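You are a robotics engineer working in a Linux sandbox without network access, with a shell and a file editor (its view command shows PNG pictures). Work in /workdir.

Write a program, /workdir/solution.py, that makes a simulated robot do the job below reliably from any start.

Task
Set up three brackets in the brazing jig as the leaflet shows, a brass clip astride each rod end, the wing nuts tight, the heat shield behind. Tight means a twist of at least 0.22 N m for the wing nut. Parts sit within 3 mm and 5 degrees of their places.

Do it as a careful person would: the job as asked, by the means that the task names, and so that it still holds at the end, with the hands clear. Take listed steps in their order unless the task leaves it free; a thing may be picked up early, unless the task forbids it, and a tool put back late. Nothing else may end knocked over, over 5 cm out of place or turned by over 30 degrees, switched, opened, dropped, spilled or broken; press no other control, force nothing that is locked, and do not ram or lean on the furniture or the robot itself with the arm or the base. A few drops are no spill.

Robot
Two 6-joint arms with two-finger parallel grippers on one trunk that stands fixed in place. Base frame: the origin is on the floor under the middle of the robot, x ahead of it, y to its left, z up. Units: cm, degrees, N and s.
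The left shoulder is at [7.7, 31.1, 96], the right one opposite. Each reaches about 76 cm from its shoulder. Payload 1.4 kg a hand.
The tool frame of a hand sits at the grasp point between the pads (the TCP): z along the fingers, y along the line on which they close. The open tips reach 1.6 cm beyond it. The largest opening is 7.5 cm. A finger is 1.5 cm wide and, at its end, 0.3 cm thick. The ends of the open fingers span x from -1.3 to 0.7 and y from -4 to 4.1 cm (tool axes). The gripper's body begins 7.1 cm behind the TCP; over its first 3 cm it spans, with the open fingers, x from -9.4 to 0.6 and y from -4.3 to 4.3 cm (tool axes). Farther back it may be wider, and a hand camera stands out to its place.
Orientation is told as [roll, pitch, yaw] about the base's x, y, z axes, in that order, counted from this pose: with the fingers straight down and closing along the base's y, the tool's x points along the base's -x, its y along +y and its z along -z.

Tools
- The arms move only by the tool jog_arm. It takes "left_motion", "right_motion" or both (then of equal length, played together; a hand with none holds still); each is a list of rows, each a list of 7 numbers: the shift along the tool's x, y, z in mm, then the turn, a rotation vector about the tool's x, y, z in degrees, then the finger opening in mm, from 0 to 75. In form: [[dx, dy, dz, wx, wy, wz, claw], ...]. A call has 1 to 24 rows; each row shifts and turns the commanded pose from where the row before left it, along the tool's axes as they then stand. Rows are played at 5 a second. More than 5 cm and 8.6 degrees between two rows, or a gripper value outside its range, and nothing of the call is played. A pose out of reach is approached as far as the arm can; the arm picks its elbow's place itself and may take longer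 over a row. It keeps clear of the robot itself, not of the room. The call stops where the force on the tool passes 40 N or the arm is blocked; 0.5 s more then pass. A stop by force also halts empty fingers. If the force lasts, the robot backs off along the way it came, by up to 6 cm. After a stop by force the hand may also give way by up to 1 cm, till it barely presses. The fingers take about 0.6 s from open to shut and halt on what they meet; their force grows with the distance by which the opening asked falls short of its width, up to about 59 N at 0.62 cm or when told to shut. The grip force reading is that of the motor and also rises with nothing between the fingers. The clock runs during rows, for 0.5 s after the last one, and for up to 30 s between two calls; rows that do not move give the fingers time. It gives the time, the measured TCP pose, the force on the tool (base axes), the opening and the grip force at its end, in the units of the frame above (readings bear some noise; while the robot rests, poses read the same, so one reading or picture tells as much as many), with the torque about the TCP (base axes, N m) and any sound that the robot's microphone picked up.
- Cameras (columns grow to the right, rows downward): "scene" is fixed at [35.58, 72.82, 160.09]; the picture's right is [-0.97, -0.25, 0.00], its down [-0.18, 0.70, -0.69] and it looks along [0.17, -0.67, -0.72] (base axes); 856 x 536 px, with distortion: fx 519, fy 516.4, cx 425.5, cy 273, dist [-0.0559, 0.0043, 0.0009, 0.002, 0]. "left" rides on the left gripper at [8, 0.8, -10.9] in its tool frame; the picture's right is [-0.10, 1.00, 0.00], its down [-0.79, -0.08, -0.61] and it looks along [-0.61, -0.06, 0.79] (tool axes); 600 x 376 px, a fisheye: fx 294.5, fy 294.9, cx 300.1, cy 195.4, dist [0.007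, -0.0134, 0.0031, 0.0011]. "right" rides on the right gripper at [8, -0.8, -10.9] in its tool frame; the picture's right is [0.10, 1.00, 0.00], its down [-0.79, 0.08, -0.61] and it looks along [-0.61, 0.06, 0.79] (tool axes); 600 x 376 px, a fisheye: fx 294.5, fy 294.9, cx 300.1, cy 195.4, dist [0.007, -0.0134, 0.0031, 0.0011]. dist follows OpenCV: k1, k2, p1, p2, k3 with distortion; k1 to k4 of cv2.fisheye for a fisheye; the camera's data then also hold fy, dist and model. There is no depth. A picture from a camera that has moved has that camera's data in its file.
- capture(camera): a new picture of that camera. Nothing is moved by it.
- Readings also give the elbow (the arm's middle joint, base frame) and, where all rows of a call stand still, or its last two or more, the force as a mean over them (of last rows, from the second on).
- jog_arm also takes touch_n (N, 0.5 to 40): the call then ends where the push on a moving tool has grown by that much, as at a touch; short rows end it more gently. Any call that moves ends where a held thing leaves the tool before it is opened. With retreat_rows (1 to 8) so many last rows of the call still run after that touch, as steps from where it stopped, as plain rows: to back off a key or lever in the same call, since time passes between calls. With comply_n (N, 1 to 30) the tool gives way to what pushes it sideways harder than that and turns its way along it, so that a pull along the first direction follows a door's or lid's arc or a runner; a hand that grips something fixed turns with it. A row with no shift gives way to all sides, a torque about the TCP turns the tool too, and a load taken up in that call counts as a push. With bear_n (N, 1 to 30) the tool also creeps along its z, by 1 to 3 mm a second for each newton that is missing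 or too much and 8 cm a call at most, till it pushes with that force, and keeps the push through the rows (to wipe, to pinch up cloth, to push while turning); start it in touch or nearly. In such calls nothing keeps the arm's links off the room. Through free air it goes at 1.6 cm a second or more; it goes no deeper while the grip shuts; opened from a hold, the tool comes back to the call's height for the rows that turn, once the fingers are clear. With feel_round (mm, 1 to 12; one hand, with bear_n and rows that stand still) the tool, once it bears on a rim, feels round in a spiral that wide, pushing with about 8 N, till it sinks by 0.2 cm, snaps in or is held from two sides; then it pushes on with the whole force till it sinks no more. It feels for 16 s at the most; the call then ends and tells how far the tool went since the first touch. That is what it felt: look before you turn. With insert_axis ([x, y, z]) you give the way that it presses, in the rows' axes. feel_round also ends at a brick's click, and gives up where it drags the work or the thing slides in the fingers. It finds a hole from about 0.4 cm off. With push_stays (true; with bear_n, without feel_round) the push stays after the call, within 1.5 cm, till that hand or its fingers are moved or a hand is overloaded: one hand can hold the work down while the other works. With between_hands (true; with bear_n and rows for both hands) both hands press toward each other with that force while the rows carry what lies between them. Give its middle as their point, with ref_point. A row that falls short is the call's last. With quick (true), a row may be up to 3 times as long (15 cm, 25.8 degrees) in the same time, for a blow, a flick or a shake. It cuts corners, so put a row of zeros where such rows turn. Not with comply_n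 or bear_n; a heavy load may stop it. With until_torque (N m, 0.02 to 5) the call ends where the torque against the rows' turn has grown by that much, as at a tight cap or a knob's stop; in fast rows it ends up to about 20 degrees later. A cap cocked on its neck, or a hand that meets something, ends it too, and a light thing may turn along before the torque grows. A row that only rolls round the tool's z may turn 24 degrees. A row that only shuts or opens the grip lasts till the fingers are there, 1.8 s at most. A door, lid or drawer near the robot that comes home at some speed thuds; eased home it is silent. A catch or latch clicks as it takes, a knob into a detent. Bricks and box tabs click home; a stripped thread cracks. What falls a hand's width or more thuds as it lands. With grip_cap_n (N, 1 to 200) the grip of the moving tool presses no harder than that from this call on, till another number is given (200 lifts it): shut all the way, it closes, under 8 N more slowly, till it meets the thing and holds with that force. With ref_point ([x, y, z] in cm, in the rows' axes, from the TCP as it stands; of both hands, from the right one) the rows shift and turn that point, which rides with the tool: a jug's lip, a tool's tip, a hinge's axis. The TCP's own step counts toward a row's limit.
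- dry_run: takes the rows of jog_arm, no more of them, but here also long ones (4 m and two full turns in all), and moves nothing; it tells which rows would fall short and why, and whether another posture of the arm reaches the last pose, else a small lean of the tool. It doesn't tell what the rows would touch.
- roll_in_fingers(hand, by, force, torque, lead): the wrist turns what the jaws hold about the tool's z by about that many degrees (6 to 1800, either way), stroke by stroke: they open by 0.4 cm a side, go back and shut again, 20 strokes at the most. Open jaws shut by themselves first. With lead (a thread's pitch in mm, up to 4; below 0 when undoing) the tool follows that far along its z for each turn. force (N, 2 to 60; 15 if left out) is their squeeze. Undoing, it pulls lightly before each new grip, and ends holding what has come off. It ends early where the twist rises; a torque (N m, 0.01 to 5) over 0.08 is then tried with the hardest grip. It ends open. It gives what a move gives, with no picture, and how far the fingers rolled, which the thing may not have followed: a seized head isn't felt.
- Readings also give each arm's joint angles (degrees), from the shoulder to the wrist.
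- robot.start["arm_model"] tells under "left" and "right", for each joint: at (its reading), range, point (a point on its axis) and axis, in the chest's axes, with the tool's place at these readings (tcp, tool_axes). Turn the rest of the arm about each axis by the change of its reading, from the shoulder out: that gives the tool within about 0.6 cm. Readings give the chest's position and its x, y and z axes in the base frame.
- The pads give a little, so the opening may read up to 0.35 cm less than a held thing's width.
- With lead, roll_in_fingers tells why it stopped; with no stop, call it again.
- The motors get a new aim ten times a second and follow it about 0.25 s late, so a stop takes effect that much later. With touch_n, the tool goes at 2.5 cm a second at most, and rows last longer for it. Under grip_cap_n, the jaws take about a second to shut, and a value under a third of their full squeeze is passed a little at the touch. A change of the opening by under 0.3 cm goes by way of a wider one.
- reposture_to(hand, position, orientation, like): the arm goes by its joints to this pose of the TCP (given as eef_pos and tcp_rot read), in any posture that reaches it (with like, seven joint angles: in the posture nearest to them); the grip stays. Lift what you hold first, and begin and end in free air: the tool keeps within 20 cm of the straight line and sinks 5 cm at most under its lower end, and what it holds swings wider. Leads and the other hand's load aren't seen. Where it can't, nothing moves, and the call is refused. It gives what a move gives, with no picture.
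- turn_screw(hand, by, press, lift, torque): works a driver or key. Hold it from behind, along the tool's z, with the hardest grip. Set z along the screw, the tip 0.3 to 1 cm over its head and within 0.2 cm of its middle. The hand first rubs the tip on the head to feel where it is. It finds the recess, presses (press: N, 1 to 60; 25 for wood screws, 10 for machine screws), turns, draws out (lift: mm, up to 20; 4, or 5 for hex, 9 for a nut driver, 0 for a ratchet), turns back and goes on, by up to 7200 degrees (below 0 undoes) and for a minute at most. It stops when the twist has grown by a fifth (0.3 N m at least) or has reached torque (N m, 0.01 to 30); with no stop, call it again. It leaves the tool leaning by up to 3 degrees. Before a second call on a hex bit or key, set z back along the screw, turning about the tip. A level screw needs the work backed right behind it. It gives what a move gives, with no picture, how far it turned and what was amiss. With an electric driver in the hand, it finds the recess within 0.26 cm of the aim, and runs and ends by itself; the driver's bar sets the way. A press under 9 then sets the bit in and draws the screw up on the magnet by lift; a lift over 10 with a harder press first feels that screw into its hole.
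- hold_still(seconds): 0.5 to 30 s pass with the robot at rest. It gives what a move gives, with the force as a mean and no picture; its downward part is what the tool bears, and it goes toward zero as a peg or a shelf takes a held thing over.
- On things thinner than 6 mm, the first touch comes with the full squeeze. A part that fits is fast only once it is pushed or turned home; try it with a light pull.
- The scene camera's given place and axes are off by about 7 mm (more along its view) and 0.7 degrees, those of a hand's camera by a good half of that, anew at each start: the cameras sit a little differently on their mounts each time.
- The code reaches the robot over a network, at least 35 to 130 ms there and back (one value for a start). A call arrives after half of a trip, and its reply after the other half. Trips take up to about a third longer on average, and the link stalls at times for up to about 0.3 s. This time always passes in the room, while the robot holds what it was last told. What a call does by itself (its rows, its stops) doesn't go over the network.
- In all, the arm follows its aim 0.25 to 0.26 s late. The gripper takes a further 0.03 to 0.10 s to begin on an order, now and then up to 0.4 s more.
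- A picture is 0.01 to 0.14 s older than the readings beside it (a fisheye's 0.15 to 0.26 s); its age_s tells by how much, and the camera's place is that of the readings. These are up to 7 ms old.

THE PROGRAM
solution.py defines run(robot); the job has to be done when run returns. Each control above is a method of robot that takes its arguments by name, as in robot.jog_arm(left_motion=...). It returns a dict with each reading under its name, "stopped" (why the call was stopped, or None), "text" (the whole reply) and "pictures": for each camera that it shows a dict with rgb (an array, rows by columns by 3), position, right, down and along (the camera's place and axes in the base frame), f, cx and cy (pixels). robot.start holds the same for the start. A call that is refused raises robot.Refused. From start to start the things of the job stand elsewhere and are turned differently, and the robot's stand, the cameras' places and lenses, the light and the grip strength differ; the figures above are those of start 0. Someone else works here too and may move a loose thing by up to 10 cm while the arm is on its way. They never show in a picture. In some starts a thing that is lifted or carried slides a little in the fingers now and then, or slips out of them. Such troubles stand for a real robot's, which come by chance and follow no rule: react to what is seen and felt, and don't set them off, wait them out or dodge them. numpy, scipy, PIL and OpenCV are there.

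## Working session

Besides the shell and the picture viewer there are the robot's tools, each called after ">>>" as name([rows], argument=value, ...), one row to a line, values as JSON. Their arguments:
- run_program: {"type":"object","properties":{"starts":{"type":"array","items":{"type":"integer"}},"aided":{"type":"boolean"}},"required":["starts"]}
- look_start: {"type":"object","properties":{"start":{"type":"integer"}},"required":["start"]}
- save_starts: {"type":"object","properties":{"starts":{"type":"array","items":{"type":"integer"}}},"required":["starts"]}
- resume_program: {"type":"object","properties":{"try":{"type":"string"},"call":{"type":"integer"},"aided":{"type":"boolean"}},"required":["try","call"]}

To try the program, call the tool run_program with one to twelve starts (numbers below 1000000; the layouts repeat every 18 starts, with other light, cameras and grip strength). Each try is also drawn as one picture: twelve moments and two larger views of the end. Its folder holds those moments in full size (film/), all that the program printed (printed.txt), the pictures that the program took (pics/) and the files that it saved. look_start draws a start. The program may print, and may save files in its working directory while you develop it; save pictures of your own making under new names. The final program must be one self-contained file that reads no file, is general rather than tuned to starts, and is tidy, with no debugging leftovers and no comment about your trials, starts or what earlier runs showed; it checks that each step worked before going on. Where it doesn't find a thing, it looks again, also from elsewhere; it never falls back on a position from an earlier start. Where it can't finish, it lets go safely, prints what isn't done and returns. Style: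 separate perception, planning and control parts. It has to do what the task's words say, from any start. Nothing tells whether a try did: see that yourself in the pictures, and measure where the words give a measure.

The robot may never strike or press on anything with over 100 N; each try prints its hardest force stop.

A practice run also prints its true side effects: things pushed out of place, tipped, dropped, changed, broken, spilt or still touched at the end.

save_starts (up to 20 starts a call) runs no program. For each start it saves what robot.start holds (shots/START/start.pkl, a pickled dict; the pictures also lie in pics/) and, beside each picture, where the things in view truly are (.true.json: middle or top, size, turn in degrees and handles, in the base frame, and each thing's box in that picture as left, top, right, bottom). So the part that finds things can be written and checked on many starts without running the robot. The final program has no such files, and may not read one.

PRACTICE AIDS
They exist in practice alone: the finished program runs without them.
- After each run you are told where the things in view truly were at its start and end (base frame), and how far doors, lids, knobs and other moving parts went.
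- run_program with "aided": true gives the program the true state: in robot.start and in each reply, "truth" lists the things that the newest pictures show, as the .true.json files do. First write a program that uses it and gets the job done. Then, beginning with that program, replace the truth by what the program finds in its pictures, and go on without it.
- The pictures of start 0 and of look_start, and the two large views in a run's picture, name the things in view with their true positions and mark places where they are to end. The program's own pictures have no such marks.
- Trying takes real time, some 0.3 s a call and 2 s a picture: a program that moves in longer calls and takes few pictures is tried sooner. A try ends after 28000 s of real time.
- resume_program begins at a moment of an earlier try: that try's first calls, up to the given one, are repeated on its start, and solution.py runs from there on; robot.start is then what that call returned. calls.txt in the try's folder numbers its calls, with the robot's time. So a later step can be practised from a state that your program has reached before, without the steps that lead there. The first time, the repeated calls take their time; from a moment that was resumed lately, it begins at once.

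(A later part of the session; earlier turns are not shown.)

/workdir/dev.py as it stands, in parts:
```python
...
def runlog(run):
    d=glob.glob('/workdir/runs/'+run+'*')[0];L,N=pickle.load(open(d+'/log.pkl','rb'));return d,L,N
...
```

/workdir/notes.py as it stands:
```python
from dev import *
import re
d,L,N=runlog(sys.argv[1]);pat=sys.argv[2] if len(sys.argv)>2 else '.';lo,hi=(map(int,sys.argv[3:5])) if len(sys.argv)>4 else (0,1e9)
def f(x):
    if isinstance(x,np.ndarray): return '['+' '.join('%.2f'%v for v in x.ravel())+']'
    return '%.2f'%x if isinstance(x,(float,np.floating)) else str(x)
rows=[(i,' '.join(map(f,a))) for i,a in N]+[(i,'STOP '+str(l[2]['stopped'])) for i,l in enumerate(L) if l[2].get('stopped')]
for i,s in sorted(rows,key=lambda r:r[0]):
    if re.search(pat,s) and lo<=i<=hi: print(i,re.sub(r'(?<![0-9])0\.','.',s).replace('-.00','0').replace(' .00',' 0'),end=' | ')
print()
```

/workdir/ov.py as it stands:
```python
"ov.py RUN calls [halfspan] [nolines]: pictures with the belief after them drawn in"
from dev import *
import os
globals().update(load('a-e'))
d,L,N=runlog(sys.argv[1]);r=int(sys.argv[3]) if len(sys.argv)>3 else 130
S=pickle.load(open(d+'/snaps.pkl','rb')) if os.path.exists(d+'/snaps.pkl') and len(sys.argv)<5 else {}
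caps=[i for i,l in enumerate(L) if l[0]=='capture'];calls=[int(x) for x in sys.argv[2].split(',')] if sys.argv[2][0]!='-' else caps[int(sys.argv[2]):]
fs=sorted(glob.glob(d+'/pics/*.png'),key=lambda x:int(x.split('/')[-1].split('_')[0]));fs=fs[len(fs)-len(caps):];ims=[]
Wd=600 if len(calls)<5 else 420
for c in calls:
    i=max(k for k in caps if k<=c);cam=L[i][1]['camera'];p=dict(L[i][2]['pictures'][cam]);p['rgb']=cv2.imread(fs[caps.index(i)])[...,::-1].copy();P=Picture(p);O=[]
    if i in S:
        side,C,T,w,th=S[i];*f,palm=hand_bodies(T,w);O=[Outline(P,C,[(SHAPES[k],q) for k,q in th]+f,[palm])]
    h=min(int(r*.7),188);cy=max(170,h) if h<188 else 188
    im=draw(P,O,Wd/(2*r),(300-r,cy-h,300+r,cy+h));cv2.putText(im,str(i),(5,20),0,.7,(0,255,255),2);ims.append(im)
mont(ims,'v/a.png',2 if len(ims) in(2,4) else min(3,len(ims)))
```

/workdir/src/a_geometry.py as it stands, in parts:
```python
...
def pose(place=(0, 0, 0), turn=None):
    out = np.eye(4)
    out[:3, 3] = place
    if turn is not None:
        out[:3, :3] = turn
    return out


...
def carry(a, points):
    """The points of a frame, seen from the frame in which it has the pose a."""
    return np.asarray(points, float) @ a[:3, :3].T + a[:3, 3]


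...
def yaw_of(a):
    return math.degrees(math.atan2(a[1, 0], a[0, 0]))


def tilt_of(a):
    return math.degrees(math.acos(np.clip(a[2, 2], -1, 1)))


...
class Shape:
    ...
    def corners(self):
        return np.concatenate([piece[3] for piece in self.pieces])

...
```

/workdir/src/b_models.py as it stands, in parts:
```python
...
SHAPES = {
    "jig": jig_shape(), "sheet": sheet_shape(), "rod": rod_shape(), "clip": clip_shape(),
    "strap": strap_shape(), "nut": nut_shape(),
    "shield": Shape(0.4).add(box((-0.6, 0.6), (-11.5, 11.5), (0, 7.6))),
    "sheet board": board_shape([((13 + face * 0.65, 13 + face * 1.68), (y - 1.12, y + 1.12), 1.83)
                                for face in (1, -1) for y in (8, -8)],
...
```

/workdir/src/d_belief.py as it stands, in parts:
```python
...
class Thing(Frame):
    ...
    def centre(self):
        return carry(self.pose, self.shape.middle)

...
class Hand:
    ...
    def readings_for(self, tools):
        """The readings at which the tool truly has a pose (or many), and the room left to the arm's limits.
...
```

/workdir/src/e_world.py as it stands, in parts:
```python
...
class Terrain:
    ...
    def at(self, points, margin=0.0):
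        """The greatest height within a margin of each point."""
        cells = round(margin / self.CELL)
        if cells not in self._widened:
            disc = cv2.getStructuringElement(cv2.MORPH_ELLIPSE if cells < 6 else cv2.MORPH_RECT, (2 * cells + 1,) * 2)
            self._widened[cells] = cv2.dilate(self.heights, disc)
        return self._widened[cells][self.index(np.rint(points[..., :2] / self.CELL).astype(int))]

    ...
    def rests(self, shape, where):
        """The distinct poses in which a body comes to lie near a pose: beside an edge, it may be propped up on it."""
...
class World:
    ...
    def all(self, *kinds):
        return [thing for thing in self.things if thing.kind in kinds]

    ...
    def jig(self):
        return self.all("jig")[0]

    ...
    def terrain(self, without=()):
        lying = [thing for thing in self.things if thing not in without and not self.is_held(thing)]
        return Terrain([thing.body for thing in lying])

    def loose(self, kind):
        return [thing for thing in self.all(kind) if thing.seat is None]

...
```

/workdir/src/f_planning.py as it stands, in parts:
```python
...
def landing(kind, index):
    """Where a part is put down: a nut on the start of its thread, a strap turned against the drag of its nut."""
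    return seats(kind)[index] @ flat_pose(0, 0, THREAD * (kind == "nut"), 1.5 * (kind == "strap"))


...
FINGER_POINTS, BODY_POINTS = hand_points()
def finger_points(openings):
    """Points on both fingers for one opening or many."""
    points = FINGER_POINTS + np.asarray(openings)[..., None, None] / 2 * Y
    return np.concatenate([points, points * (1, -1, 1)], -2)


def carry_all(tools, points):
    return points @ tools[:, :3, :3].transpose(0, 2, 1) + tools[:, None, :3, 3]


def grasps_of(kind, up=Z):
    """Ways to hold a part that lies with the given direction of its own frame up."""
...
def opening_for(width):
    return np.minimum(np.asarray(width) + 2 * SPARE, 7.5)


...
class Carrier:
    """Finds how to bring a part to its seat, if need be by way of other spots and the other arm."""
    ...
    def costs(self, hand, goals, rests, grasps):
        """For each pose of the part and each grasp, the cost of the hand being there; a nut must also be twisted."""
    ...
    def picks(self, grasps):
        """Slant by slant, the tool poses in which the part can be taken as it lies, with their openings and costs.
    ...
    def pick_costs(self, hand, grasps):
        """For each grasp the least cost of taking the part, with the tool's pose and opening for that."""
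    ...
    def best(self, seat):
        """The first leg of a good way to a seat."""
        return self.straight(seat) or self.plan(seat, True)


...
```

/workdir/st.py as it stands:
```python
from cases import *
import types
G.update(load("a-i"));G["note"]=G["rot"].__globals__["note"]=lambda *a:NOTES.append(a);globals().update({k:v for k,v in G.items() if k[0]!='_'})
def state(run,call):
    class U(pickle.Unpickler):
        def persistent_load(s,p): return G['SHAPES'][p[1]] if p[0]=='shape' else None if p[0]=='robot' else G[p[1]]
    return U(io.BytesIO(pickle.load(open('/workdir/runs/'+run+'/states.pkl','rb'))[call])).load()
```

```bash
cd /workdir; sed -n 150,459p src/e_world.py
```

```text
            thing.pin(tool.pose @ inverse(square), spread_of((5.0, 0.02, 5.0), (0.3, 30.0, 0.3)), tool, tool.pose)

    def let_go(self, thing, parent):
        thing.attach(parent)
        thing.loosen(spread_of(0.08, 1.0), pose(thing.centre))

    def lose(self, thing):
        """A part is no longer where it was thought to be."""
        thing.attach(self.floor)
        self.things.remove(thing)

    def slide(self, board, motion, grip):
        """A board, and what lies on it, has been moved along the table by a hand that held it at a pose."""
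        for thing in self.things:
            local = carry(inverse(board.pose), thing.centre)
            if thing is not board and (np.abs(local[:2]) < (16, 12)).all():
                thing.attach(board)
        shift = carry(motion, grip[:3, 3]) - grip[:3, 3]
        board.local = shifted(turned(board.pose, rot(Z, yaw_of(motion)), grip[:3, 3]), shift * (1, 1, 0))
        board.loosen(spread_of((0.5, 0.4, 0.0), (0.0, 0.0, 2.0)), pose(grip[:3, 3]))

    # ---- following what is known ----

    def screens(self, view, centre, radius, without=()):
        """The bodies that may hide something in a ball from a camera."""
        eye = view.camera.pose[:3, 3]
        ray, found = unit(centre - eye), view.hand_bodies()
        for thing in self.things:
            offset = thing.centre - eye
            along = np.clip(offset @ ray, 0, view.range_to(centre))
            if thing not in without and np.linalg.norm(offset - along * ray) < radius + thing.shape.radius:
                found.append(thing.body)
        return found

    def fit(self, view, where, bodies, spread, without=(), guesses=3, possible=None):
        """Fit bodies that belong to a pose, given the covariance of that pose against the camera."""
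        shape, first = bodies[0]
        screens = self.screens(view, carry(first, shape.middle), shape.radius, without)
        back = inverse(where)
        return best_fit(view.picture, back @ view.camera.pose, [(s, back @ w) for s, w in bodies],
                        [(s, back @ w) for s, w in screens], spread, guesses, possible)

    def take_fit(self, view, frame, where, fit):
        seen = inverse(view.camera.pose) @ where @ fit.motion @ fit.anchor
        self.belief.learn(frame, fit.anchor, view.camera, seen, fit.information, fit.pull)

    def match(self, view, thing, extra=0.0):
        """The fit of a thing in a view, given some more doubt than the belief has.

        What is held stays between the pads, and the larger parts that sit on the jig count as part of it.
        """
        def possible(motion):
            return not self.is_held(thing) or pad_inset(carry(thing.local @ motion, thing.shape.samples[0])).max() > -0.1

        seated = [part for part in self.all("sheet", "strap") if thing.kind == "jig" and part.seat is not None]
        bodies = [part.body for part in (thing, *seated)]
        return self.fit(view, thing.pose, bodies, thing.spread(view.camera) + extra, [thing, *seated], 5, possible)

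    def follow(self, view, thing, enough=0.45):
        """Correct the belief by where a view shows a thing. Gives the fit, or None if it is out of view."""
        fit = self.match(view, thing)
        if fit is not None and fit.merit > enough:
            self.take_fit(view, thing, thing.pose, fit)
        return fit

    def follow_widely(self, view, thing, doubt, axes=None):
        """As follow, but a thing may also have moved by a further doubt, given about some axes."""
        to_own = np.eye(6) if axes is None else adjoint(inverse(thing.pose) @ axes)
        fit, wider = (self.match(view, thing, extra) for extra in (0.0, to_own @ doubt @ to_own.T))
        if wider and wider.merit > 0.5 and (fit is None or wider.outweighs(fit, 0.06 if fit.merit < 0.65 else 0.14)):
            note("wider", thing.kind, fit and fit.merit, wider.merit, pose_step(wider.motion))
            thing.loosen(doubt, axes)
            fit = wider
        if fit is not None and fit.merit > 0.45:
            self.take_fit(view, thing, thing.pose, fit)
        return fit

    def choose(self, view, thing, poses, doubt):
        """Find a part in one of some poses on the jig, or else near where it was thought to be. Tells if it was seen."""
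        play, found = spread_of(*PLAY[thing.kind]), []
        for where in poses:
            to_own = adjoint(inverse(where) @ self.jig.pose)
            blur = to_own @ self.jig.spread(view.camera) @ to_own.T
            found.append((self.fit(view, where, [(thing.shape, where)], play + blur, [thing], 2), where))
        fit, where = max(found, key=lambda pair: pair[0].evidence if pair[0] else 0.0)
        free = self.match(view, thing, doubt)
        note("choose", thing.kind, fit and fit.merit, free and free.merit, fit and free and (free.evidence - fit.evidence) / fit.outline.size)
        if fit and fit.merit > 0.5 and not (free and free.outweighs(fit, 0.14)):
            thing.attach(self.jig)
            thing.restart(where, play)
        elif free and free.merit > 0.55:
            thing.loosen(doubt)
            fit, where = free, thing.pose
        else:
            return False
        self.take_fit(view, thing, where, fit)
        return True

    def recognise(self, view, thing, fixture, poses, doubt):
        """Find a thing near one of some poses in the frame of a fixture. Tells if it was seen."""
        found = []
        for local in poses:
            where, to_own = fixture.pose @ local, adjoint(inverse(local))
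            blur = to_own @ fixture.spread(view.camera) @ to_own.T
            fit = self.fit(view, where, [(thing.shape, where)], doubt + blur, [thing], 4)
            note("recognise", fit and fit.merit, fit and pose_step(fit.motion))
            if fit and fit.merit > 0.6:
                found.append((fit, where))
        if found:
            fit, where = max(found, key=lambda pair: pair[0].evidence)
            if thing not in self.things:
                self.things.append(thing)
            thing.attach(fixture)
            thing.restart(where, doubt)
            self.take_fit(view, thing, where, fit)
        return bool(found)

    def sits(self, view, thing, seat):
        """Whether a view shows a part on a seat of the jig's frame; one that is just being put there must sit better."""
        def nearest():
            return min(like_poses(thing.kind, self.jig.pose @ seat), key=lambda where: angle_between(where, thing.pose))

        seen = self.choose(view, thing, [nearest()], spread_of(0.3, 4.0))
        if seen and thing.kind == "strap" and thing.seat is None:
            self.check_side_up(view, thing)
        note("sits", thing.kind, pose_step(inverse(nearest()) @ thing.pose))
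        limits = (0.5, 9.0) if thing.kind == "nut" else (0.21, 4.2) if thing.seat is None else (0.29, 4.8)
        return seen and alike(thing.kind, thing.pose, nearest(), *limits)

    def follow_fingers(self, view):
        """Correct the camera's place on the hand by where it sees the fingers."""
        tool = view.hand.tool
        held = [(thing.shape, thing.local) for thing in self.things if thing.parent is tool]
        *fingers, palm = hand_bodies(np.eye(4), view.hand.opening)
        fit = best_fit(view.picture, view.camera.local, fingers, held + [palm], tool.spread(view.camera), 5)
        if fit is not None and fit.merit > 0.4:
            self.take_fit(view, tool, tool.pose, fit)
        return fit and fit.merit

    def follow_fixtures(self, view):
        """Correct the belief by the jig and the boards that are near. A load may have bent the arm further than usual."""
        tool = view.hand.tool
        fixtures = sorted(self.all("jig", "sheet board", "rod board"), key=lambda thing: view.range_to(thing.centre))
        for thing in fixtures:
            fit = self.match(view, thing) if view.range_to(thing.centre) < 55 else None
            if fit is not None and thing is fixtures[0] and fit.outline.size > 40:
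                to_own = adjoint(inverse(thing.pose) @ tool.pose)
                wider = self.match(view, thing, to_own @ Hand.BEND @ to_own.T)
                note("fix", thing.kind, fit.merit, wider and wider.merit)
                if wider and wider.outweighs(fit, 0.04):
                    tool.loosen(Hand.BEND)
                    fit = wider
            if fit is not None and fit.merit > 0.55:
                self.take_fit(view, thing, thing.pose, fit)

    def follow_parts(self, view):
        """Correct the loose parts that a view shows, and forget those that are plainly not there."""
        for thing in self.all("sheet", "rod", "clip", "strap", "nut"):
            if thing.seat is None and not self.is_held(thing) and view.range_to(thing.centre) < 40:
                fit = self.follow(view, thing, 0.5)
                if fit is not None and fit.outline.share > 0.7:
                    thing.merits.append(fit.merit)
                    if fit.merit < 0.42:
                        self.lose(thing)

    # ---- finding what is not known ----

    def find_fixture(self, view, kind, height, xs, ys, yaws):
        """Find the jig or a board anywhere in a region of the table."""
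        def bodies(where):
            return [(SHAPES[kind], where)] + [(SHAPES["shield"], where @ IN_HOLDERS)] * (kind == "sheet board")

        tile, best, found = 12.0, [], []
        shifts = grid((tile / 2, tile / 2, 0), 0.5)
        screens = [thing.body for thing in self.things] + view.hand_bodies()
        for x, y, yaw in itertools.product(np.arange(*xs, tile) + tile / 2, np.arange(*ys, tile) + tile / 2, yaws):
            where = flat_pose(x, y, height, yaw)
            outline = Outline(view.picture, view.camera.pose, bodies(where), screens)
            if outline.size > 30:
                scores = outline.match(shifts, 2.0)
                best.append((scores.max(), shifted(where, shifts[scores.argmax()])))
        for _, where in sorted(best, key=lambda pair: -pair[0])[:6]:
            spread = spread_of((0.5, 0.5, 0.02), (0.05, 0.05, 1.5)) + self.blur_at(view, where)
            fit = self.fit(view, where, bodies(where), spread)
            if fit is not None and fit.merit > 0.55 and fit.outline.share > 0.4:
                found.append((fit, where))
        if found:
            fit, where = max(found, key=lambda pair: pair[0].merit)
            thing = self.add(kind, where, spread_of((3.0, 3.0, 0.02), (0.05, 0.05, 5.0 if len(yaws) > 1 else 0.3)))
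            self.take_fit(view, thing, where, fit)
            if kind == "sheet board":
                self.add("shield", thing.pose @ IN_HOLDERS, spread_of((0.05, 0.5, 0.02), (0.1, 0.5, 0.3)), thing)
        return bool(found)

    def blur_at(self, view, where):
        """How unsure it is where a camera shows a pose of the base frame."""
        back = adjoint(inverse(where))
        return back @ self.floor.spread(view.camera) @ back.T

    def candidates(self, view, kind, terrain, middle, spans, attitudes):
        """Poses in a region at which a part of a kind matches the picture's edges best."""
        shape, found = SHAPES[kind], []
        tile = min(5.0, 2 * max(spans))
        tiles = grid((*np.maximum(np.array(spans) - tile / 2, 0), 0), tile) + (*middle[:2], 0)
        for spot in tiles:
            spot[2] = terrain.at(spot)
            cell = view.range_to(spot) / view.picture.focal[0]
            blur = 1.0 if shape.radius < 12 * cell else 2.0
            shifts = grid((tile / 2, tile / 2, 0), max(1.2 * blur * cell, shape.radius / 20))
            tops = spot + shifts
            tops[:, 2] = terrain.at(tops) + min(shape.middle[2], 0.7)
            pixels, shown = view.pixels(tops)
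            shown &= (tops[:, 0] > self.jig.pose[0, 3] + TABLE_EDGE) | (terrain.at(tops) > TABLE + 0.5)
            if kind == "strap":
                shown &= reddish(view.picture.sample(cv2.dilate(view.picture.colours, None), pixels[None])[0])
            if not shown.any():
                continue
            shifts = shifts[shown]
            for index, attitude in enumerate(attitudes):
                period = KINDS[kind][1] if index == 0 else 360
                for yaw in np.arange(0, period, np.clip(60 / shape.radius, 6, 20)):
                    where = pose(turn=rot(Z, yaw) @ attitude)
                    feet = carry(where, [*shape.samples[0][::max(1, len(shape.samples[0]) // 40)], shape.middle])
                    where[:3, 3] = spot - (*carry(where, shape.middle)[:2], feet[:, 2].min())
                    outline = Outline(view.picture, view.camera.pose, [(shape, where)])
                    if outline.size > 4:
                        feet = feet + where[:3, 3] + shifts[:, None] * (1, 1, 0)
                        shifts[:, 2] = (terrain.at(feet) - feet[..., 2]).max(1)
                        scores = outline.match(shifts, blur, 40)
                        found.append((scores.max(), index, shifted(where, shifts[scores.argmax()])))
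        return sorted(found, key=lambda row: -row[0])

    def unexplained(self, view, without=()):
        """A view with the edges of the fingers and of all known things wiped out."""
        *fingers, palm = view.hand_bodies()
        bodies = [thing.body for thing in self.things if thing not in without] + fingers
        rest = copy.copy(view)
        rest.picture = view.picture.without(Outline(view.picture, view.camera.pose, bodies, [palm]).strokes)
        return rest

    def sightings(self, view, kind, middle, spans, attitudes, without=()):
        """Fits of parts of a kind in a region that no known thing explains, the best first, with their poses."""
        shape, terrain, bare = SHAPES[kind], self.terrain(without), self.unexplained(view, without)
        found, tried = [], []
        for _, _, where in self.candidates(bare, kind, terrain, middle, spans, attitudes):
            if kind == "clip" and self.is_perched(carry(where, shape.middle)):
                continue
            rivals = [other for other in tried if alike(kind, where, other, shape.radius, 181)]
            if len(rivals) < (4 if max(spans) > 1 else 7) and not any(alike(kind, where, other, 0.4 * shape.radius, 30) for other in rivals):
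                tried.append(where)
            if len(tried) == 16:
                break
        likely = [thing.pose for thing in without] + tried[:4]
        poses = [rest for where in likely for rest in terrain.rests(shape, where)]
        for where in poses + [terrain.rest(shape, where) for where in tried[4:]]:
            fit = self.fit(bare, where, [(shape, where)], lying_spread(where, 0.3, 20 / math.sqrt(shape.radius)), without, 2)
            if fit is not None and fit.outline.share > 0.4:
                found.append((fit, where))
        return sorted(found, key=lambda pair: -pair[0].evidence)

    def discover(self, view, kind, middle, spans, attitudes, glimpses=False):
        """Add the parts of a kind that a view plainly shows in a region; those of which it has a glimpse are in doubt."""
        added, taken = [], [other.centre for other in self.all(kind)]
        for fit, where in self.sightings(view, kind, middle, spans, attitudes):
            centre, whole = carry(where @ fit.motion, SHAPES[kind].middle), fit.outline.share > 0.7
            if fit.merit > 0.58 and all(np.linalg.norm(other - centre) > SHAPES[kind].radius for other in taken):
                taken.append(centre)
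                if whole or (glimpses and fit.merit > 0.7):
                    added.append(self.add(kind, where, lying_spread(where, 3.0, 20.0)))
                    self.take_fit(view, added[-1], where, fit)
                    added[-1].merits.append(fit.merit if whole else 0.55)
        return added

    def check_side_up(self, view, strap):
        """Only its feet tell which way up a strap is. Turn it over in the belief if they are seen on the other side."""
        spread = strap.spread(view.camera) + spread_of(0.08, 1.0)
        now, over = (self.fit(view, where, [(strap.shape, where)], spread, [strap], 0)
                     for where in (strap.pose, strap.pose @ STRAP_OVER))
        if now and over and over.merit > max(now.merit + 0.04, 0.65):
            note("over", now.merit, over.merit)
            strap.turn_axes(STRAP_OVER)
            if not self.is_held(strap):
                strap.restart(self.terrain([strap]).rest(strap.shape, strap.pose), lying_spread(strap.pose, 0.5, 4.0))
            self.follow(view, strap)

    def reconsider(self, view, thing):
        """Check from near by whether a loose part lies otherwise than was thought; forget it if it is gone."""
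        kind = thing.kind
        if kind == "shield":
            return self.follow(view, thing, 0.6) is not None
        fit = self.follow_widely(view, thing, lying_spread(thing.pose, 0.3, 4.0))
        merit = fit.merit if fit else 0.0
        if merit < 0.6 or (not thing.revised and (merit < 0.8 or kind == "clip")):
            thing.revised = True
            attitudes = KINDS[kind][2] if merit < 0.6 or tilt_of(thing.pose) > 45 else [UPRIGHT]
            for other, where in self.sightings(view, kind, thing.centre, (0.5, 0.5), attitudes, [thing])[:1]:
                note("other", kind, merit, other.merit, angle_between(where, thing.pose))
                if other.merit > 0.58 and (fit is None or other.outweighs(fit, 0.03)):
                    turn = min((flat_pose(0, 0, 0, yaw) for yaw in range(0, 360, KINDS[kind][1])),
                               key=lambda turn: angle_between(where @ turn, thing.pose))
                    thing.restart(where, lying_spread(where, 3.0, 20.0))
                    self.take_fit(view, thing, where, other)
                    thing.turn_axes(turn)
                    merit = other.merit
        if kind == "strap" and merit > 0.5:
            self.check_side_up(view, thing)
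        thing.merits.append(merit)
        if merit <= 0.5:
            self.lose(thing)
        return merit > 0.5
```

```bash
cd /workdir; python3 notes.py 044_start238 '^(fix rod|board|handle|drag|tow|STOP)' 660 845 | tr '|' '\n' | cut -c1-100 | tr '\n' '|' | cut -c1-2500; echo; cat > t70.py <<'EOF'
from st import *
def diag(W,t,seat):
    C=Carrier(W,t);print(t.kind,t.centre.round(2),'tilt',tilt_of(t.pose),'yaw',yaw_of(t.pose),'merit',t.merit, 'jig',W.jig.pose[:3,3].round(1),[b.pose[:3,3].round(1) for b in W.all('sheet board','rod board')])
    grs=[('flat',grasps_of(t.kind))]+([('up',grasps_of(t.kind,t.pose[2,:3]))] if tilt_of(t.pose)>15 else [])
    for nm,gr in grs:
      for s,h in W.hands.items():
        if not len(gr): continue
        c,tt,o=C.pick_costs(h,gr);print(' ',nm,s,len(gr),np.sort(c)[:3])
        for tools,w,op,cost in list(C.picks(gr))[:1]:
            room=h.readings_for(tools)[1];f=carry_all(tools,np.concatenate([finger_points(w),finger_points(op)],1));cl=(f[...,2]-C.terrain.at(f,.1)).min(1);b=carry_all(tools,BODY_POINTS);bc=(b[...,2]-C.terrain.at(b,1.2)).min(1)
            ok=(room>2)&np.isfinite(cost)&(bc>.4);print('      ok',ok.sum(),'finger',cl[ok].max() if ok.any() else None,np.isfinite(cost).sum(),'room',room.max().round(1),'body',bc[room>2].max() if (room>2).any() else None)
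    t0=time.time();l=C.best(seat);print('  best',l and (l.side,l.cost),time.time()-t0)
if __name__=='__main__':
  for run,sv,kind,i in(('044_start239',605,'clip',5),('044_start243',491,'clip',3),('044_start245',None,'sheet',2)):
    d,L,N=runlog(run);svs=[a[1] for c,a in N if a[0]=='saved']
    if sv is None: sv=[s for s in svs if s>160][0]
    job=state(run,sv);W=job.world;print(run,sv)
    for t in W.loose(kind): diag(W,t,W.jig.pose@landing(kind,i))
EOF
python3 t70.py; python3 ov.py 044_start238 707,728,785,832 188
```

```text
678 fix rod board .76 .78 | 684 fix rod board .81 .86 | 687 fix rod board .82 .89 | 690 fix rod board .40 .87 | 693 fix rod board .80 .81 | 694 handle 7.01 [-.05 -.10 -.05 .15 .01 .36] | 695 drag .48 2.08 [-.48 -.13 -.09] | 696 drag 1.41 2.67 [-1.41 -.10 -.02] | 697 drag 2.91 3.15 [-2.91 -.06 -.04] | 698 drag 4.93 3.68 [-4.93 -.06 -.08] | 699 drag 7.97 3.64 [-7.97 -.10 -.34] | 700 drag 10.71 3.35 [-10.71 -.04 -.30] | 707 fix rod board .85 .86 | 707 board [44.65 -42.84 74.88] -1.46 | 707 tow [.66 .78 2.76] [-.02 0 1.41] [-2.59 -9.66 0] | 728 tow down [-.30 .34 1.93] | 729 drag .69 .64 [.26 -.79 .06] | 730 drag 1.90 1.18 [.31 -2.05 0] | 731 drag 4.57 .65 [-1.83 -4.24 -1.77] | 732 drag 7.76 .45 [-2.75 -7.30 -1.69] | 733 drag 10.39 .01 [-3.63 -9.79 -1.73] | 739 fix rod board .81 .82 | 745 tow [.52 .83 2.79] [-.02 0 1.40] [-2.26 -8.45 0] | 753 tow down [-.15 -.05 1.11] | 754 drag .69 .64 [.02 -.72 -.06] | 755 drag 2.02 1.04 [-.28 -2.01 0] | 756 drag 4.43 .95 [-.75 -4.38 -.17] | 757 drag 7.49 .88 [-1.72 -7.29 -.13] | 758 drag 8.51 1.14 [-1.95 -8.29 0] | 763 fix rod board .07 .08 | 766 fix rod board .11 .10 | 766 tow [.58 .10 3.01] [-.01 0 1.42] [-5.00 -8.66 0] | 773 tow down [.07 -.02 .92] | 774 drag .30 1.07 [-.01 -.35 -.10] | 775 drag .89 1.85 [-.17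 -.93 -.08] | 776 drag 2.35 1.99 [-.69 -2.32 -.09] | 777 drag 5.01 1.78 [-1.74 -4.78 -.11] | 778 drag 8.25 1.52 [-3.39 -7.57 -.09] | 779 drag 10.03 1.49 [-4.36 -9.06 -.07] | 785 fix rod board .12 .12 | 788 fix rod board .13 -.03 | 791 fix rod board .13 .10 | 798 fix rod board .14 .10 | 818 fix rod board .12 .17 | 819 handle 6.97 [.08 -.02 -.74 .28 .69 -.10] | 820 drag 1.95 .46 [1.95 -.26 .53] | 821 drag 5.53 -.24 [5.53 -.21 .32] | 822 drag 8.66 -.38 [8.66 -.10 .21] | 823 drag 9.86 .39 [9.86 -.19 .12] | 824 drag 10.05 .96 [10.05 -.12 .21] | 825 drag 10.62 .90 [10.62 -.14 .34] | 832 fix rod board .15 .15 | 832 board [55.16 -43.08 74.88] -1.28 | 835 fix rod board .17 .28 | 838 fix rod board .14 .16 | 841 fix rod board .18 .10 | 844 fix rod board .15 .16 | |

044_start239 605
clip [40.47 21.81 75.38] tilt 90.040234626596 yaw -13.775055607118485 merit 0.7792869424888867 jig [60.5 -5.6 81.2] [array([ 61.2, -37.8,  74.9]), array([52.5, 30.8, 74.9])]
  flat left 64 [inf inf inf]
      ok 2 finger -0.48240507313614955 32 room 41.7 body 2.3310780715546287
  flat right 64 [inf inf inf]
      ok 0 finger None 32 room 37.0 body -4.088737512552186
  up left 32 [0. 0. 0.]
      ok 30 finger 0.11840497187574783 32 room 44.4 body 8.51445394170095
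  up right 32 [0. 0. 0.]
      ok 5 finger 0.11815320185621658 32 room 39.6 body 5.924417297506977
  best None 1.0337262153625488
044_start243 491
clip [55.63 19.34 75.34] tilt 0.22596147520938206 yaw 4.606519298575662 merit 0.6710542400545108 jig [50.6 -5.5 81.2] [array([ 49.5, -38.1,  74.9]), array([51.6, 28.4, 74.9])]
  flat left 64 [0. 0. 0.]
      ok 29 finger 0.1591108030282129 64 room 57.8 body 6.415715442329912
  flat right 64 [inf inf inf]
      ok 0 finger None 64 room -18.2 body None
  best None 0.7878284454345703
clip [55.67 24.14 75.34] tilt 0.5815603784095242 yaw 10.659329346245134 merit 0.6676040303638523 jig [50.6 -5.5 81.2] [array([ 49.5, -38.1,  74.9]), array([51.6, 28.4, 74.9])]
  flat left 64 [0. 0. 0.]
      ok 31 finger 0.15316751233824277 64 room 58.3 body 8.132450148851731
  flat right 64 [inf inf inf]
      ok 0 finger None 64 room -34.7 body None
  best None 0.7951319217681885
clip [45.84 -3.27 82.67] tilt 4.689416509396831 yaw 0.6408625733738182 merit 0.7012807600524296 jig [50.6 -5.5 81.2] [array([ 49.5, -38.1,  74.9]), array([51.6, 28.4, 74.9])]
  flat left 64 [inf inf inf]
      ok 19 finger -0.14884796991218252 64 room 55.2 body 7.444313862439273
  flat right 64 [inf inf inf]
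      ok 25 finger -0.14884796991218252 64 room 58.1 body 7.444313862439273
  best None 0.9244349002838135
044_start245 332
sheet [59.1  39.27 75.84] tilt 19.94613042327116 yaw -4.004312175088687 merit 0.9398276218355722 jig [55.5 -0.6 81.2] [array([ 56.9, -32.5,  74.9]), array([52.7, 34.3, 74.9])]
  flat left 437 [inf inf inf]
      ok 0 finger None 0 room -41.4 body None
  flat right 437 [inf inf inf]
      ok 0 finger None 0 room -120.9 body None
  best None 1.5465202331542969
sheet [83.32 16.25 74.1 ] tilt 1.5806413722145465 yaw -4.9613620234533915 merit 0.577454476750216 jig [55.5 -0.6 81.2] [array([ 56.9, -32.5,  74.9]), array([52.7, 34.3, 74.9])]
  flat left 437 [inf inf inf]
      ok 0 finger None 437 room -154.8 body None
  flat right 437 [inf inf inf]
      ok 0 finger None 437 room -146.3 body None
  best None 1.5658278465270996
sheet [53.76 41.27 75.02] tilt 174.41081397960977 yaw 174.72771080490483 merit 0.604686056246543 jig [55.5 -0.6 81.2] [array([ 56.9, -32.5,  74.9]), array([52.7, 34.3, 74.9])]
  flat left 437 [inf inf inf]
      ok 0 finger None 437 room -66.7 body None
  flat right 437 [inf inf inf]
      ok 0 finger None 437 room -147.3 body None
  up left 472 [inf inf inf]
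      ok 320 finger -0.4539047333036592 472 room 45.1 body 7.444766425718171
  up right 472 [inf inf inf]
      ok 0 finger None 472 room -77.1 body None
  best None 2.9370462894439697
sheet [ 67.13 -11.5   82.32] tilt 34.019471071455385 yaw -155.46992271214862 merit 0.5364376094073339 jig [55.5 -0.6 81.2] [array([ 56.9, -32.5,  74.9]), array([52.7, 34.3, 74.9])]
  flat left 437 [inf inf inf]
      ok 0 finger None 0 room -102.8 body None
  flat right 437 [inf inf inf]
      ok 0 finger None 0 room -130.1 body None
  best None 1.4537959098815918
sheet [69.13 14.62 81.2 ] tilt 30.462912936584598 yaw 152.29602105274145 merit 0.7537252608205246 jig [55.5 -0.6 81.2] [array([ 56.9, -32.5,  74.9]), array([52.7, 34.3, 74.9])]
  flat left 437 [inf inf inf]
      ok 0 finger None 0 room -131.5 body None
  flat right 437 [inf inf inf]
      ok 0 finger None 0 room -84.1 body None
  best None 1.4572200775146484
sheet [49.94 18.17 79.78] tilt 113.92955847479121 yaw 90.66584640049898 merit 0.6564163951209319 jig [55.5 -0.6 81.2] [array([ 56.9, -32.5,  74.9]), array([52.7, 34.3, 74.9])]
  flat left 437 [inf inf inf]
      ok 0 finger None 0 room -23.2 body None
  flat right 437 [inf inf inf]
      ok 0 finger None 0 room 4.7 body -13.59989236641809
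  best None 1.4152295589447021
sheet [67.9  -4.54 81.21] tilt 37.43699977255934 yaw -14.513108903453567 merit 0.7215697838491413 jig [55.5 -0.6 81.2] [array([ 56.9, -32.5,  74.9]), array([52.7, 34.3, 74.9])]
  flat left 437 [inf inf inf]
      ok 0 finger None 0 room -170.5 body None
  flat right 437 [inf inf inf]
      ok 0 finger None 0 room -96.2 body None
  best None 1.4669108390808105
sheet [84.44 45.13 74.09] tilt 179.30871816605233 yaw 177.4296621746184 merit 0.5756919111134176 jig [55.5 -0.6 81.2] [array([ 56.9, -32.5,  74.9]), array([52.7, 34.3, 74.9])]
  flat left 437 [inf inf inf]
      ok 0 finger None 437 room -218.9 body None
  flat right 437 [inf inf inf]
      ok 0 finger None 437 room -294.4 body None
  up left 476 [inf inf inf]
      ok 0 finger None 476 room -148.4 body None
  up right 476 [inf inf inf]
      ok 0 finger None 476 room -238.6 body None
  best None 2.828456401824951
```

View /workdir/v/a.png

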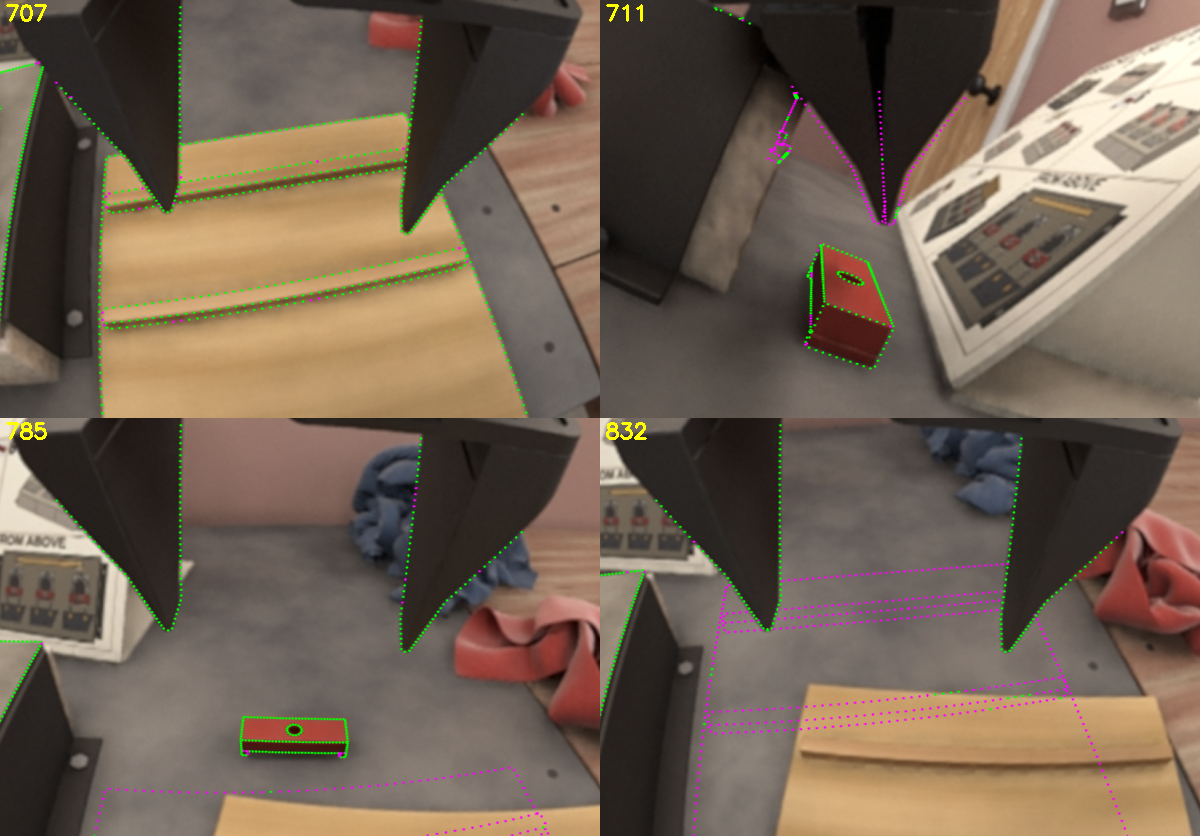

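```bash
cd /workdir; sed -n 1,148p src/e_world.py; sed -n '/^class Frame/,$p' src/d_belief.py | head -90; cat ed.py
```

```text
# =============================================================================
# Perception: the things on the table
# =============================================================================

class Terrain:
    """The height of the highest body over each spot of the table, and points on the jig's corners."""

    CELL = 0.1
    FIRST, COUNT = np.array([100, -800]), np.array([900, 1600])

    def __init__(self, bodies):
        self.heights, self.corners = np.full(self.COUNT, TABLE, np.float32), np.zeros((1, 3))
        for shape, where in bodies:
            if shape is SHAPES["jig"]:
                self.corners = carry(where, JIG_CORNERS)
            for cells, _, top in shape.columns(where, self.CELL):
                index = self.index(cells)
                self.heights[index] = np.maximum(self.heights[index], top)
        self._widened = {0: self.heights}

    def index(self, cells):
        return tuple(np.moveaxis(np.clip(cells - self.FIRST, 0, self.COUNT - 1), -1, 0))

    def at(self, points, margin=0.0):
        """The greatest height within a margin of each point."""
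        cells = round(margin / self.CELL)
        if cells not in self._widened:
            disc = cv2.getStructuringElement(cv2.MORPH_ELLIPSE if cells < 6 else cv2.MORPH_RECT, (2 * cells + 1,) * 2)
            self._widened[cells] = cv2.dilate(self.heights, disc)
        return self._widened[cells][self.index(np.rint(points[..., :2] / self.CELL).astype(int))]

    def rest(self, shape, where):
        """The pose in which a body comes to lie when it is let down from a pose."""
        for _ in range(3):
            points, middle = shape.underside(where, 0.1 if shape.radius < 4 else 0.2), carry(where, shape.middle)
            arms = np.c_[np.ones(len(points)), points[:, :2] - middle[:2]]
            lift, along_x, along_y = linprog((1, 0, 0), -arms, points[:, 2] - self.at(points),
                                             bounds=[(None, None), (-0.2, 0.2), (-0.2, 0.2)]).x
            lean = step_pose(np.r_[0, 0, 0, np.degrees([along_y, -along_x, 0])])[:3, :3]
            where = shifted(turned(where, lean, middle), lift * Z)
            if math.hypot(along_x, along_y) < 0.02:
                break
        return where

    def rests(self, shape, where):
        """The distinct poses in which a body comes to lie near a pose: beside an edge, it may be propped up on it."""
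        feet, found = carry(where, shape.samples[0]), []
        uneven = self.at(feet, 0.5).max() > self.at(feet).min() + 0.3
        for shift in [0 * X] + [0.35 * way for way in (X, -X, Y, -Y)] * bool(uneven):
            rest = self.rest(shape, shifted(where, shift))
            if all(angle_between(rest, other) > 5 for other in found):
                found.append(rest)
        return found


def reddish(colours):
    red, green, blue = np.moveaxis(colours, -1, 0)
    return (red > 1.9 * green) & (red > 1.9 * blue) & (red > 30)


def like_poses(kind, where):
    """The poses in which a part sits just as well."""
    step = 10 if kind == "nut" else KINDS[kind][1]
    return [where @ flat_pose(0, 0, 0, yaw) for yaw in range(0, 360, step)]


def attitudes_of(kind):
    """All ways in which a part can lie, also those that look the same."""
    return [attitude @ rot(Z, yaw) for attitude in KINDS[kind][2] for yaw in range(0, 360, KINDS[kind][1])]


def alike(kind, a, b, shift, turn):
    """Whether two poses of a part differ by less than a shift and a turn."""
    near = np.linalg.norm(carry(a, SHAPES[kind].middle) - carry(b, SHAPES[kind].middle)) < shift
    return near and any(angle_between(a @ flat_pose(0, 0, 0, yaw), b) < turn for yaw in range(0, 360, KINDS[kind][1]))


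def lying_spread(where, shift, turn):
    """Covariance, in its own axes, of a part that may be shifted and turned on what it lies on."""
    to_own = adjoint(pose(turn=where[:3, :3].T))
    return to_own @ spread_of((shift, shift, 0.08), (1.5, 1.5, turn)) @ to_own.T


class View:
    """A picture and the hand whose camera took it."""

    def __init__(self, data, hand):
        self.picture, self.camera, self.hand = Picture(data), hand.camera, hand

    def hand_bodies(self):
        return hand_bodies(self.hand.tool.pose, self.hand.opening)

    def pixels(self, points):
        """Where points of the base frame show, and whether they are in the picture."""
        ahead = carry(inverse(self.camera.pose), points)
        pixels = self.picture.pixels(ahead)
        return pixels, self.picture.covers(pixels) & (ahead[..., 2] > 1)

    def range_to(self, point):
        return float(np.linalg.norm(self.camera.pose[:3, 3] - point))


class World:
    """Everything that has been found, kept up to date from pictures."""

    def __init__(self, start):
        self.belief = Belief()
        self.floor = Frame(self.belief, None, np.eye(4), spread_of(0, 0))
        self.hands = {side: Hand(self.belief, self.floor, side, start) for side in SHOULDERS}
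        self.things = []
        self.failed_tools = []

    def all(self, *kinds):
        return [thing for thing in self.things if thing.kind in kinds]

    @property
    def jig(self):
        return self.all("jig")[0]

    def add(self, kind, where, spread, parent=None):
        parent = parent or self.floor
        self.things.append(Thing(self.belief, parent, kind, inverse(parent.pose) @ where, spread))
        return self.things[-1]

    def terrain(self, without=()):
        lying = [thing for thing in self.things if thing not in without and not self.is_held(thing)]
        return Terrain([thing.body for thing in lying])

    def loose(self, kind):
        return [thing for thing in self.all(kind) if thing.seat is None]

    def is_held(self, thing):
        return any(thing.parent is hand.tool for hand in self.hands.values())

    def is_perched(self, point):
        """Whether a point is higher than what lies flat on a board, and yet not over the jig."""
        return point[2] > BOARD + 0.9 and (np.abs(carry(inverse(self.jig.pose), point)[:2]) > (11.1, 17.5)).any()

    def take_hold(self, hand, thing, square=None):
        """The fingers have closed on a part; square is the tool's pose on it if both pads lie flat."""
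        tool = hand.tool
        thing.seat = None
        thing.attach(tool)
        thing.loosen(spread_of((0.04, 0.4, 0.04), (6.0, 0.7, 6.0)), tool.pose)
        if square is not None:
            held = turned(thing.pose, rot(Z, yaw_of(tool.pose @ inverse(thing.pose @ square))), thing.centre)
class Frame:
    """An uncertain pose in a parent frame; its error is a step in its own axes."""

    def __init__(self, belief, parent, local, spread):
        self.belief, self.parent, self.local = belief, parent, local
        self.span = belief.join(self)
        belief.cov[self.span, self.span] = spread

    @property
    def pose(self):
        return self.local if self.parent is None else self.parent.pose @ self.local

    def correct(self, step):
        if step.any():
            self.local = self.local @ step_pose(step)

    def own_twists(self):
        return adjoint(self.pose)

    def twists(self):
        """How each error of the belief moves this frame, as a step in the base frame."""
        rows = np.zeros((6, len(self.belief.cov))) if self.parent is None else self.parent.twists()
        rows[:, self.span] = self.own_twists()
        return rows

    def spread(self, observer):
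        """The covariance of this frame's pose against another's, in its own axes."""
        rows = adjoint(inverse(self.pose)) @ (self.twists() - observer.twists())
        return rows @ self.belief.cov @ rows.T

    def loosen(self, spread, axes=None, keep=1.0):
        """Allow for a chance motion, given about a pose of the base frame; keep is what stays of the old error."""
        to_own = np.eye(6) if axes is None else adjoint(inverse(self.pose) @ axes)
        self.belief.cov[self.span] *= keep
        self.belief.cov[:, self.span] *= keep
        self.belief.cov[self.span, self.span] += to_own @ spread @ to_own.T

    def turn_axes(self, turn):
        """Give the frame other axes."""
        rows, cov = adjoint(inverse(turn)), self.belief.cov
        cov[self.span] = rows @ cov[self.span]
        cov[:, self.span] = cov[:, self.span] @ rows.T
        self.local = self.local @ turn

    def restart(self, where, spread):
        """Forget what was known of the frame, and take it to be at a pose of the base frame."""
        self.local = inverse(self.parent.pose) @ where
        self.loosen(spread, keep=0.0)

    def attach(self, parent):
        """Ride on another frame from now on."""
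        rows, cov = adjoint(inverse(self.pose)) @ (self.twists() - parent.twists()), self.belief.cov
        cov[self.span] = rows @ cov
        cov[:, self.span] = cov @ rows.T
        self.local, self.parent = inverse(parent.pose) @ self.pose, parent

    def pin(self, where, spread, observer, axes=None):
        """Take in that the frame is at a pose, within a covariance about some axes, against an observer."""
        axes = where if axes is None else axes
        self.belief.learn(self, inverse(where) @ axes, observer, inverse(observer.pose) @ axes, np.linalg.inv(spread))


class Joints(Frame):
    """The tool as the joint readings give it; its errors are the offsets of those readings."""

    def __init__(self, belief, base):
        super().__init__(belief, base, None, np.diag([0.5, 0.7, 0.7, 3.5, 3.5, 3.5]) ** 2)
        self.offsets = np.zeros(6)
        self.move_to(np.zeros(6))

    def move_to(self, readings):
        self.readings = readings
        self.local = tool_pose(readings + self.offsets)

    def correct(self, step):
        self.offsets = self.offsets + step
        self.move_to(self.readings)

    def own_twists(self):
        return adjoint(self.parent.pose) @ joint_twists(self.readings + self.offsets)


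class Thing(Frame):
    """A part or a fixture."""

    def __init__(self, belief, parent, kind, local, spread):
        super().__init__(belief, parent, local, spread)
        self.kind, self.shape = kind, SHAPES[kind]
        self.seat, self.merits, self.failures, self.revised = None, [], 0, False

def sub(f,a,b,c=1):
    f='/workdir/'+f if '/' in f or f.endswith('.py') else __import__('glob').glob('/workdir/src/'+f+'_*.py')[0]
    s=open(f).read(); assert a in s,(f,a); open(f,'w').write(s.replace(a,b,c))
def cut(f,a,b,new):
    "replace from the start of a up to (not including) b; b=None: to the end"
    f='/workdir/'+f if '/' in f or f.endswith('.py') else __import__('glob').glob('/workdir/src/'+f+'_*.py')[0]
    s=open(f).read(); i=s.index(a); j=len(s) if b is None else s.index(b,i+1); open(f,'w').write(s[:i]+new+s[j:])
```

```bash
cd /workdir; cat > t71.py <<'EOF'
from st import *
job=state('044_start239',605);W=job.world;t=W.loose('clip')[0];C=Carrier(W,t);print(t.pose.round(2), SHAPES['clip'].corners.min(0),SHAPES['clip'].corners.max(0))
gr=grasps_of('clip',t.pose[2,:3]);R=C.rests();up=[r for r in R if tilt_of(r)<5];print(len(R),len(up),len(gr))
h=W.hands['left'];c=C.costs(h,[],up,gr);print(np.isfinite(c).sum())
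for g in gr:
    T=up[0]@g.tool;f=carry(T,np.r_[finger_points(g.width),finger_points(opening_for(g.width))]);b=carry(T,BODY_POINTS)
    print(round(180-tilt_of(t.pose@g.tool)),round(180-tilt_of(T)),(f[:,2].min()-up[0][2,3]).round(2),(b[:,2].min()-up[0][2,3]).round(1),round(g.cost,1),np.isfinite(C.pick_costs(h,[g])[0][0]))
EOF
python3 t71.py; python3 ov.py 044_start234 173,177,181,186 150
```

```text
[[ 0.97 -0.   -0.24 40.57]
 [-0.24 -0.   -0.97 22.21]
 [ 0.    1.   -0.   75.38]
 [ 0.    0.    0.    1.  ]] [-0.6 -0.5  0. ] [0.6  0.5  0.82]
693 342 32
0
20 70 -0.69 -5.1 2.1 True
15 75 -0.52 -6.3 2.0 True
10 80 -0.55 -7.6 1.9 True
5 85 -0.46 -8.8 1.7 True
0 90 -0.52 -10.0 1.6 True
5 95 -0.83 -10.9 1.6 True
10 100 -1.23 -11.9 1.5 True
15 105 -1.72 -12.8 1.5 True
20 110 -2.1 -13.6 1.5 True
25 115 -2.56 -14.4 1.5 True
30 120 -2.81 -14.8 1.5 True
35 125 -3.23 -15.4 1.5 True
40 130 -3.52 -15.7 1.6 True
45 135 -3.79 -15.9 1.6 True
50 140 -4.02 -16.0 1.7 True
55 145 -4.22 -16.1 1.8 False
20 110 -10.85 -13.5 2.1 True
15 105 -10.55 -12.3 2.0 True
10 100 -9.97 -11.2 1.9 True
5 95 -9.42 -10.0 1.7 True
0 90 -8.77 -8.8 1.6 True
5 85 -8.17 -8.2 1.6 True
10 80 -7.4 -7.5 1.5 True
15 75 -6.48 -6.6 1.5 True
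20 70 -5.59 -5.7 1.5 True
25 65 -4.56 -4.7 1.5 True
30 60 -3.68 -3.8 1.5 True
35 55 -2.57 -2.7 1.5 True
40 50 -1.54 -1.7 1.6 True
45 45 -0.55 -0.7 1.6 True
50 40 -0.56 0.3 1.7 True
55 35 -0.57 1.4 1.8 False
```

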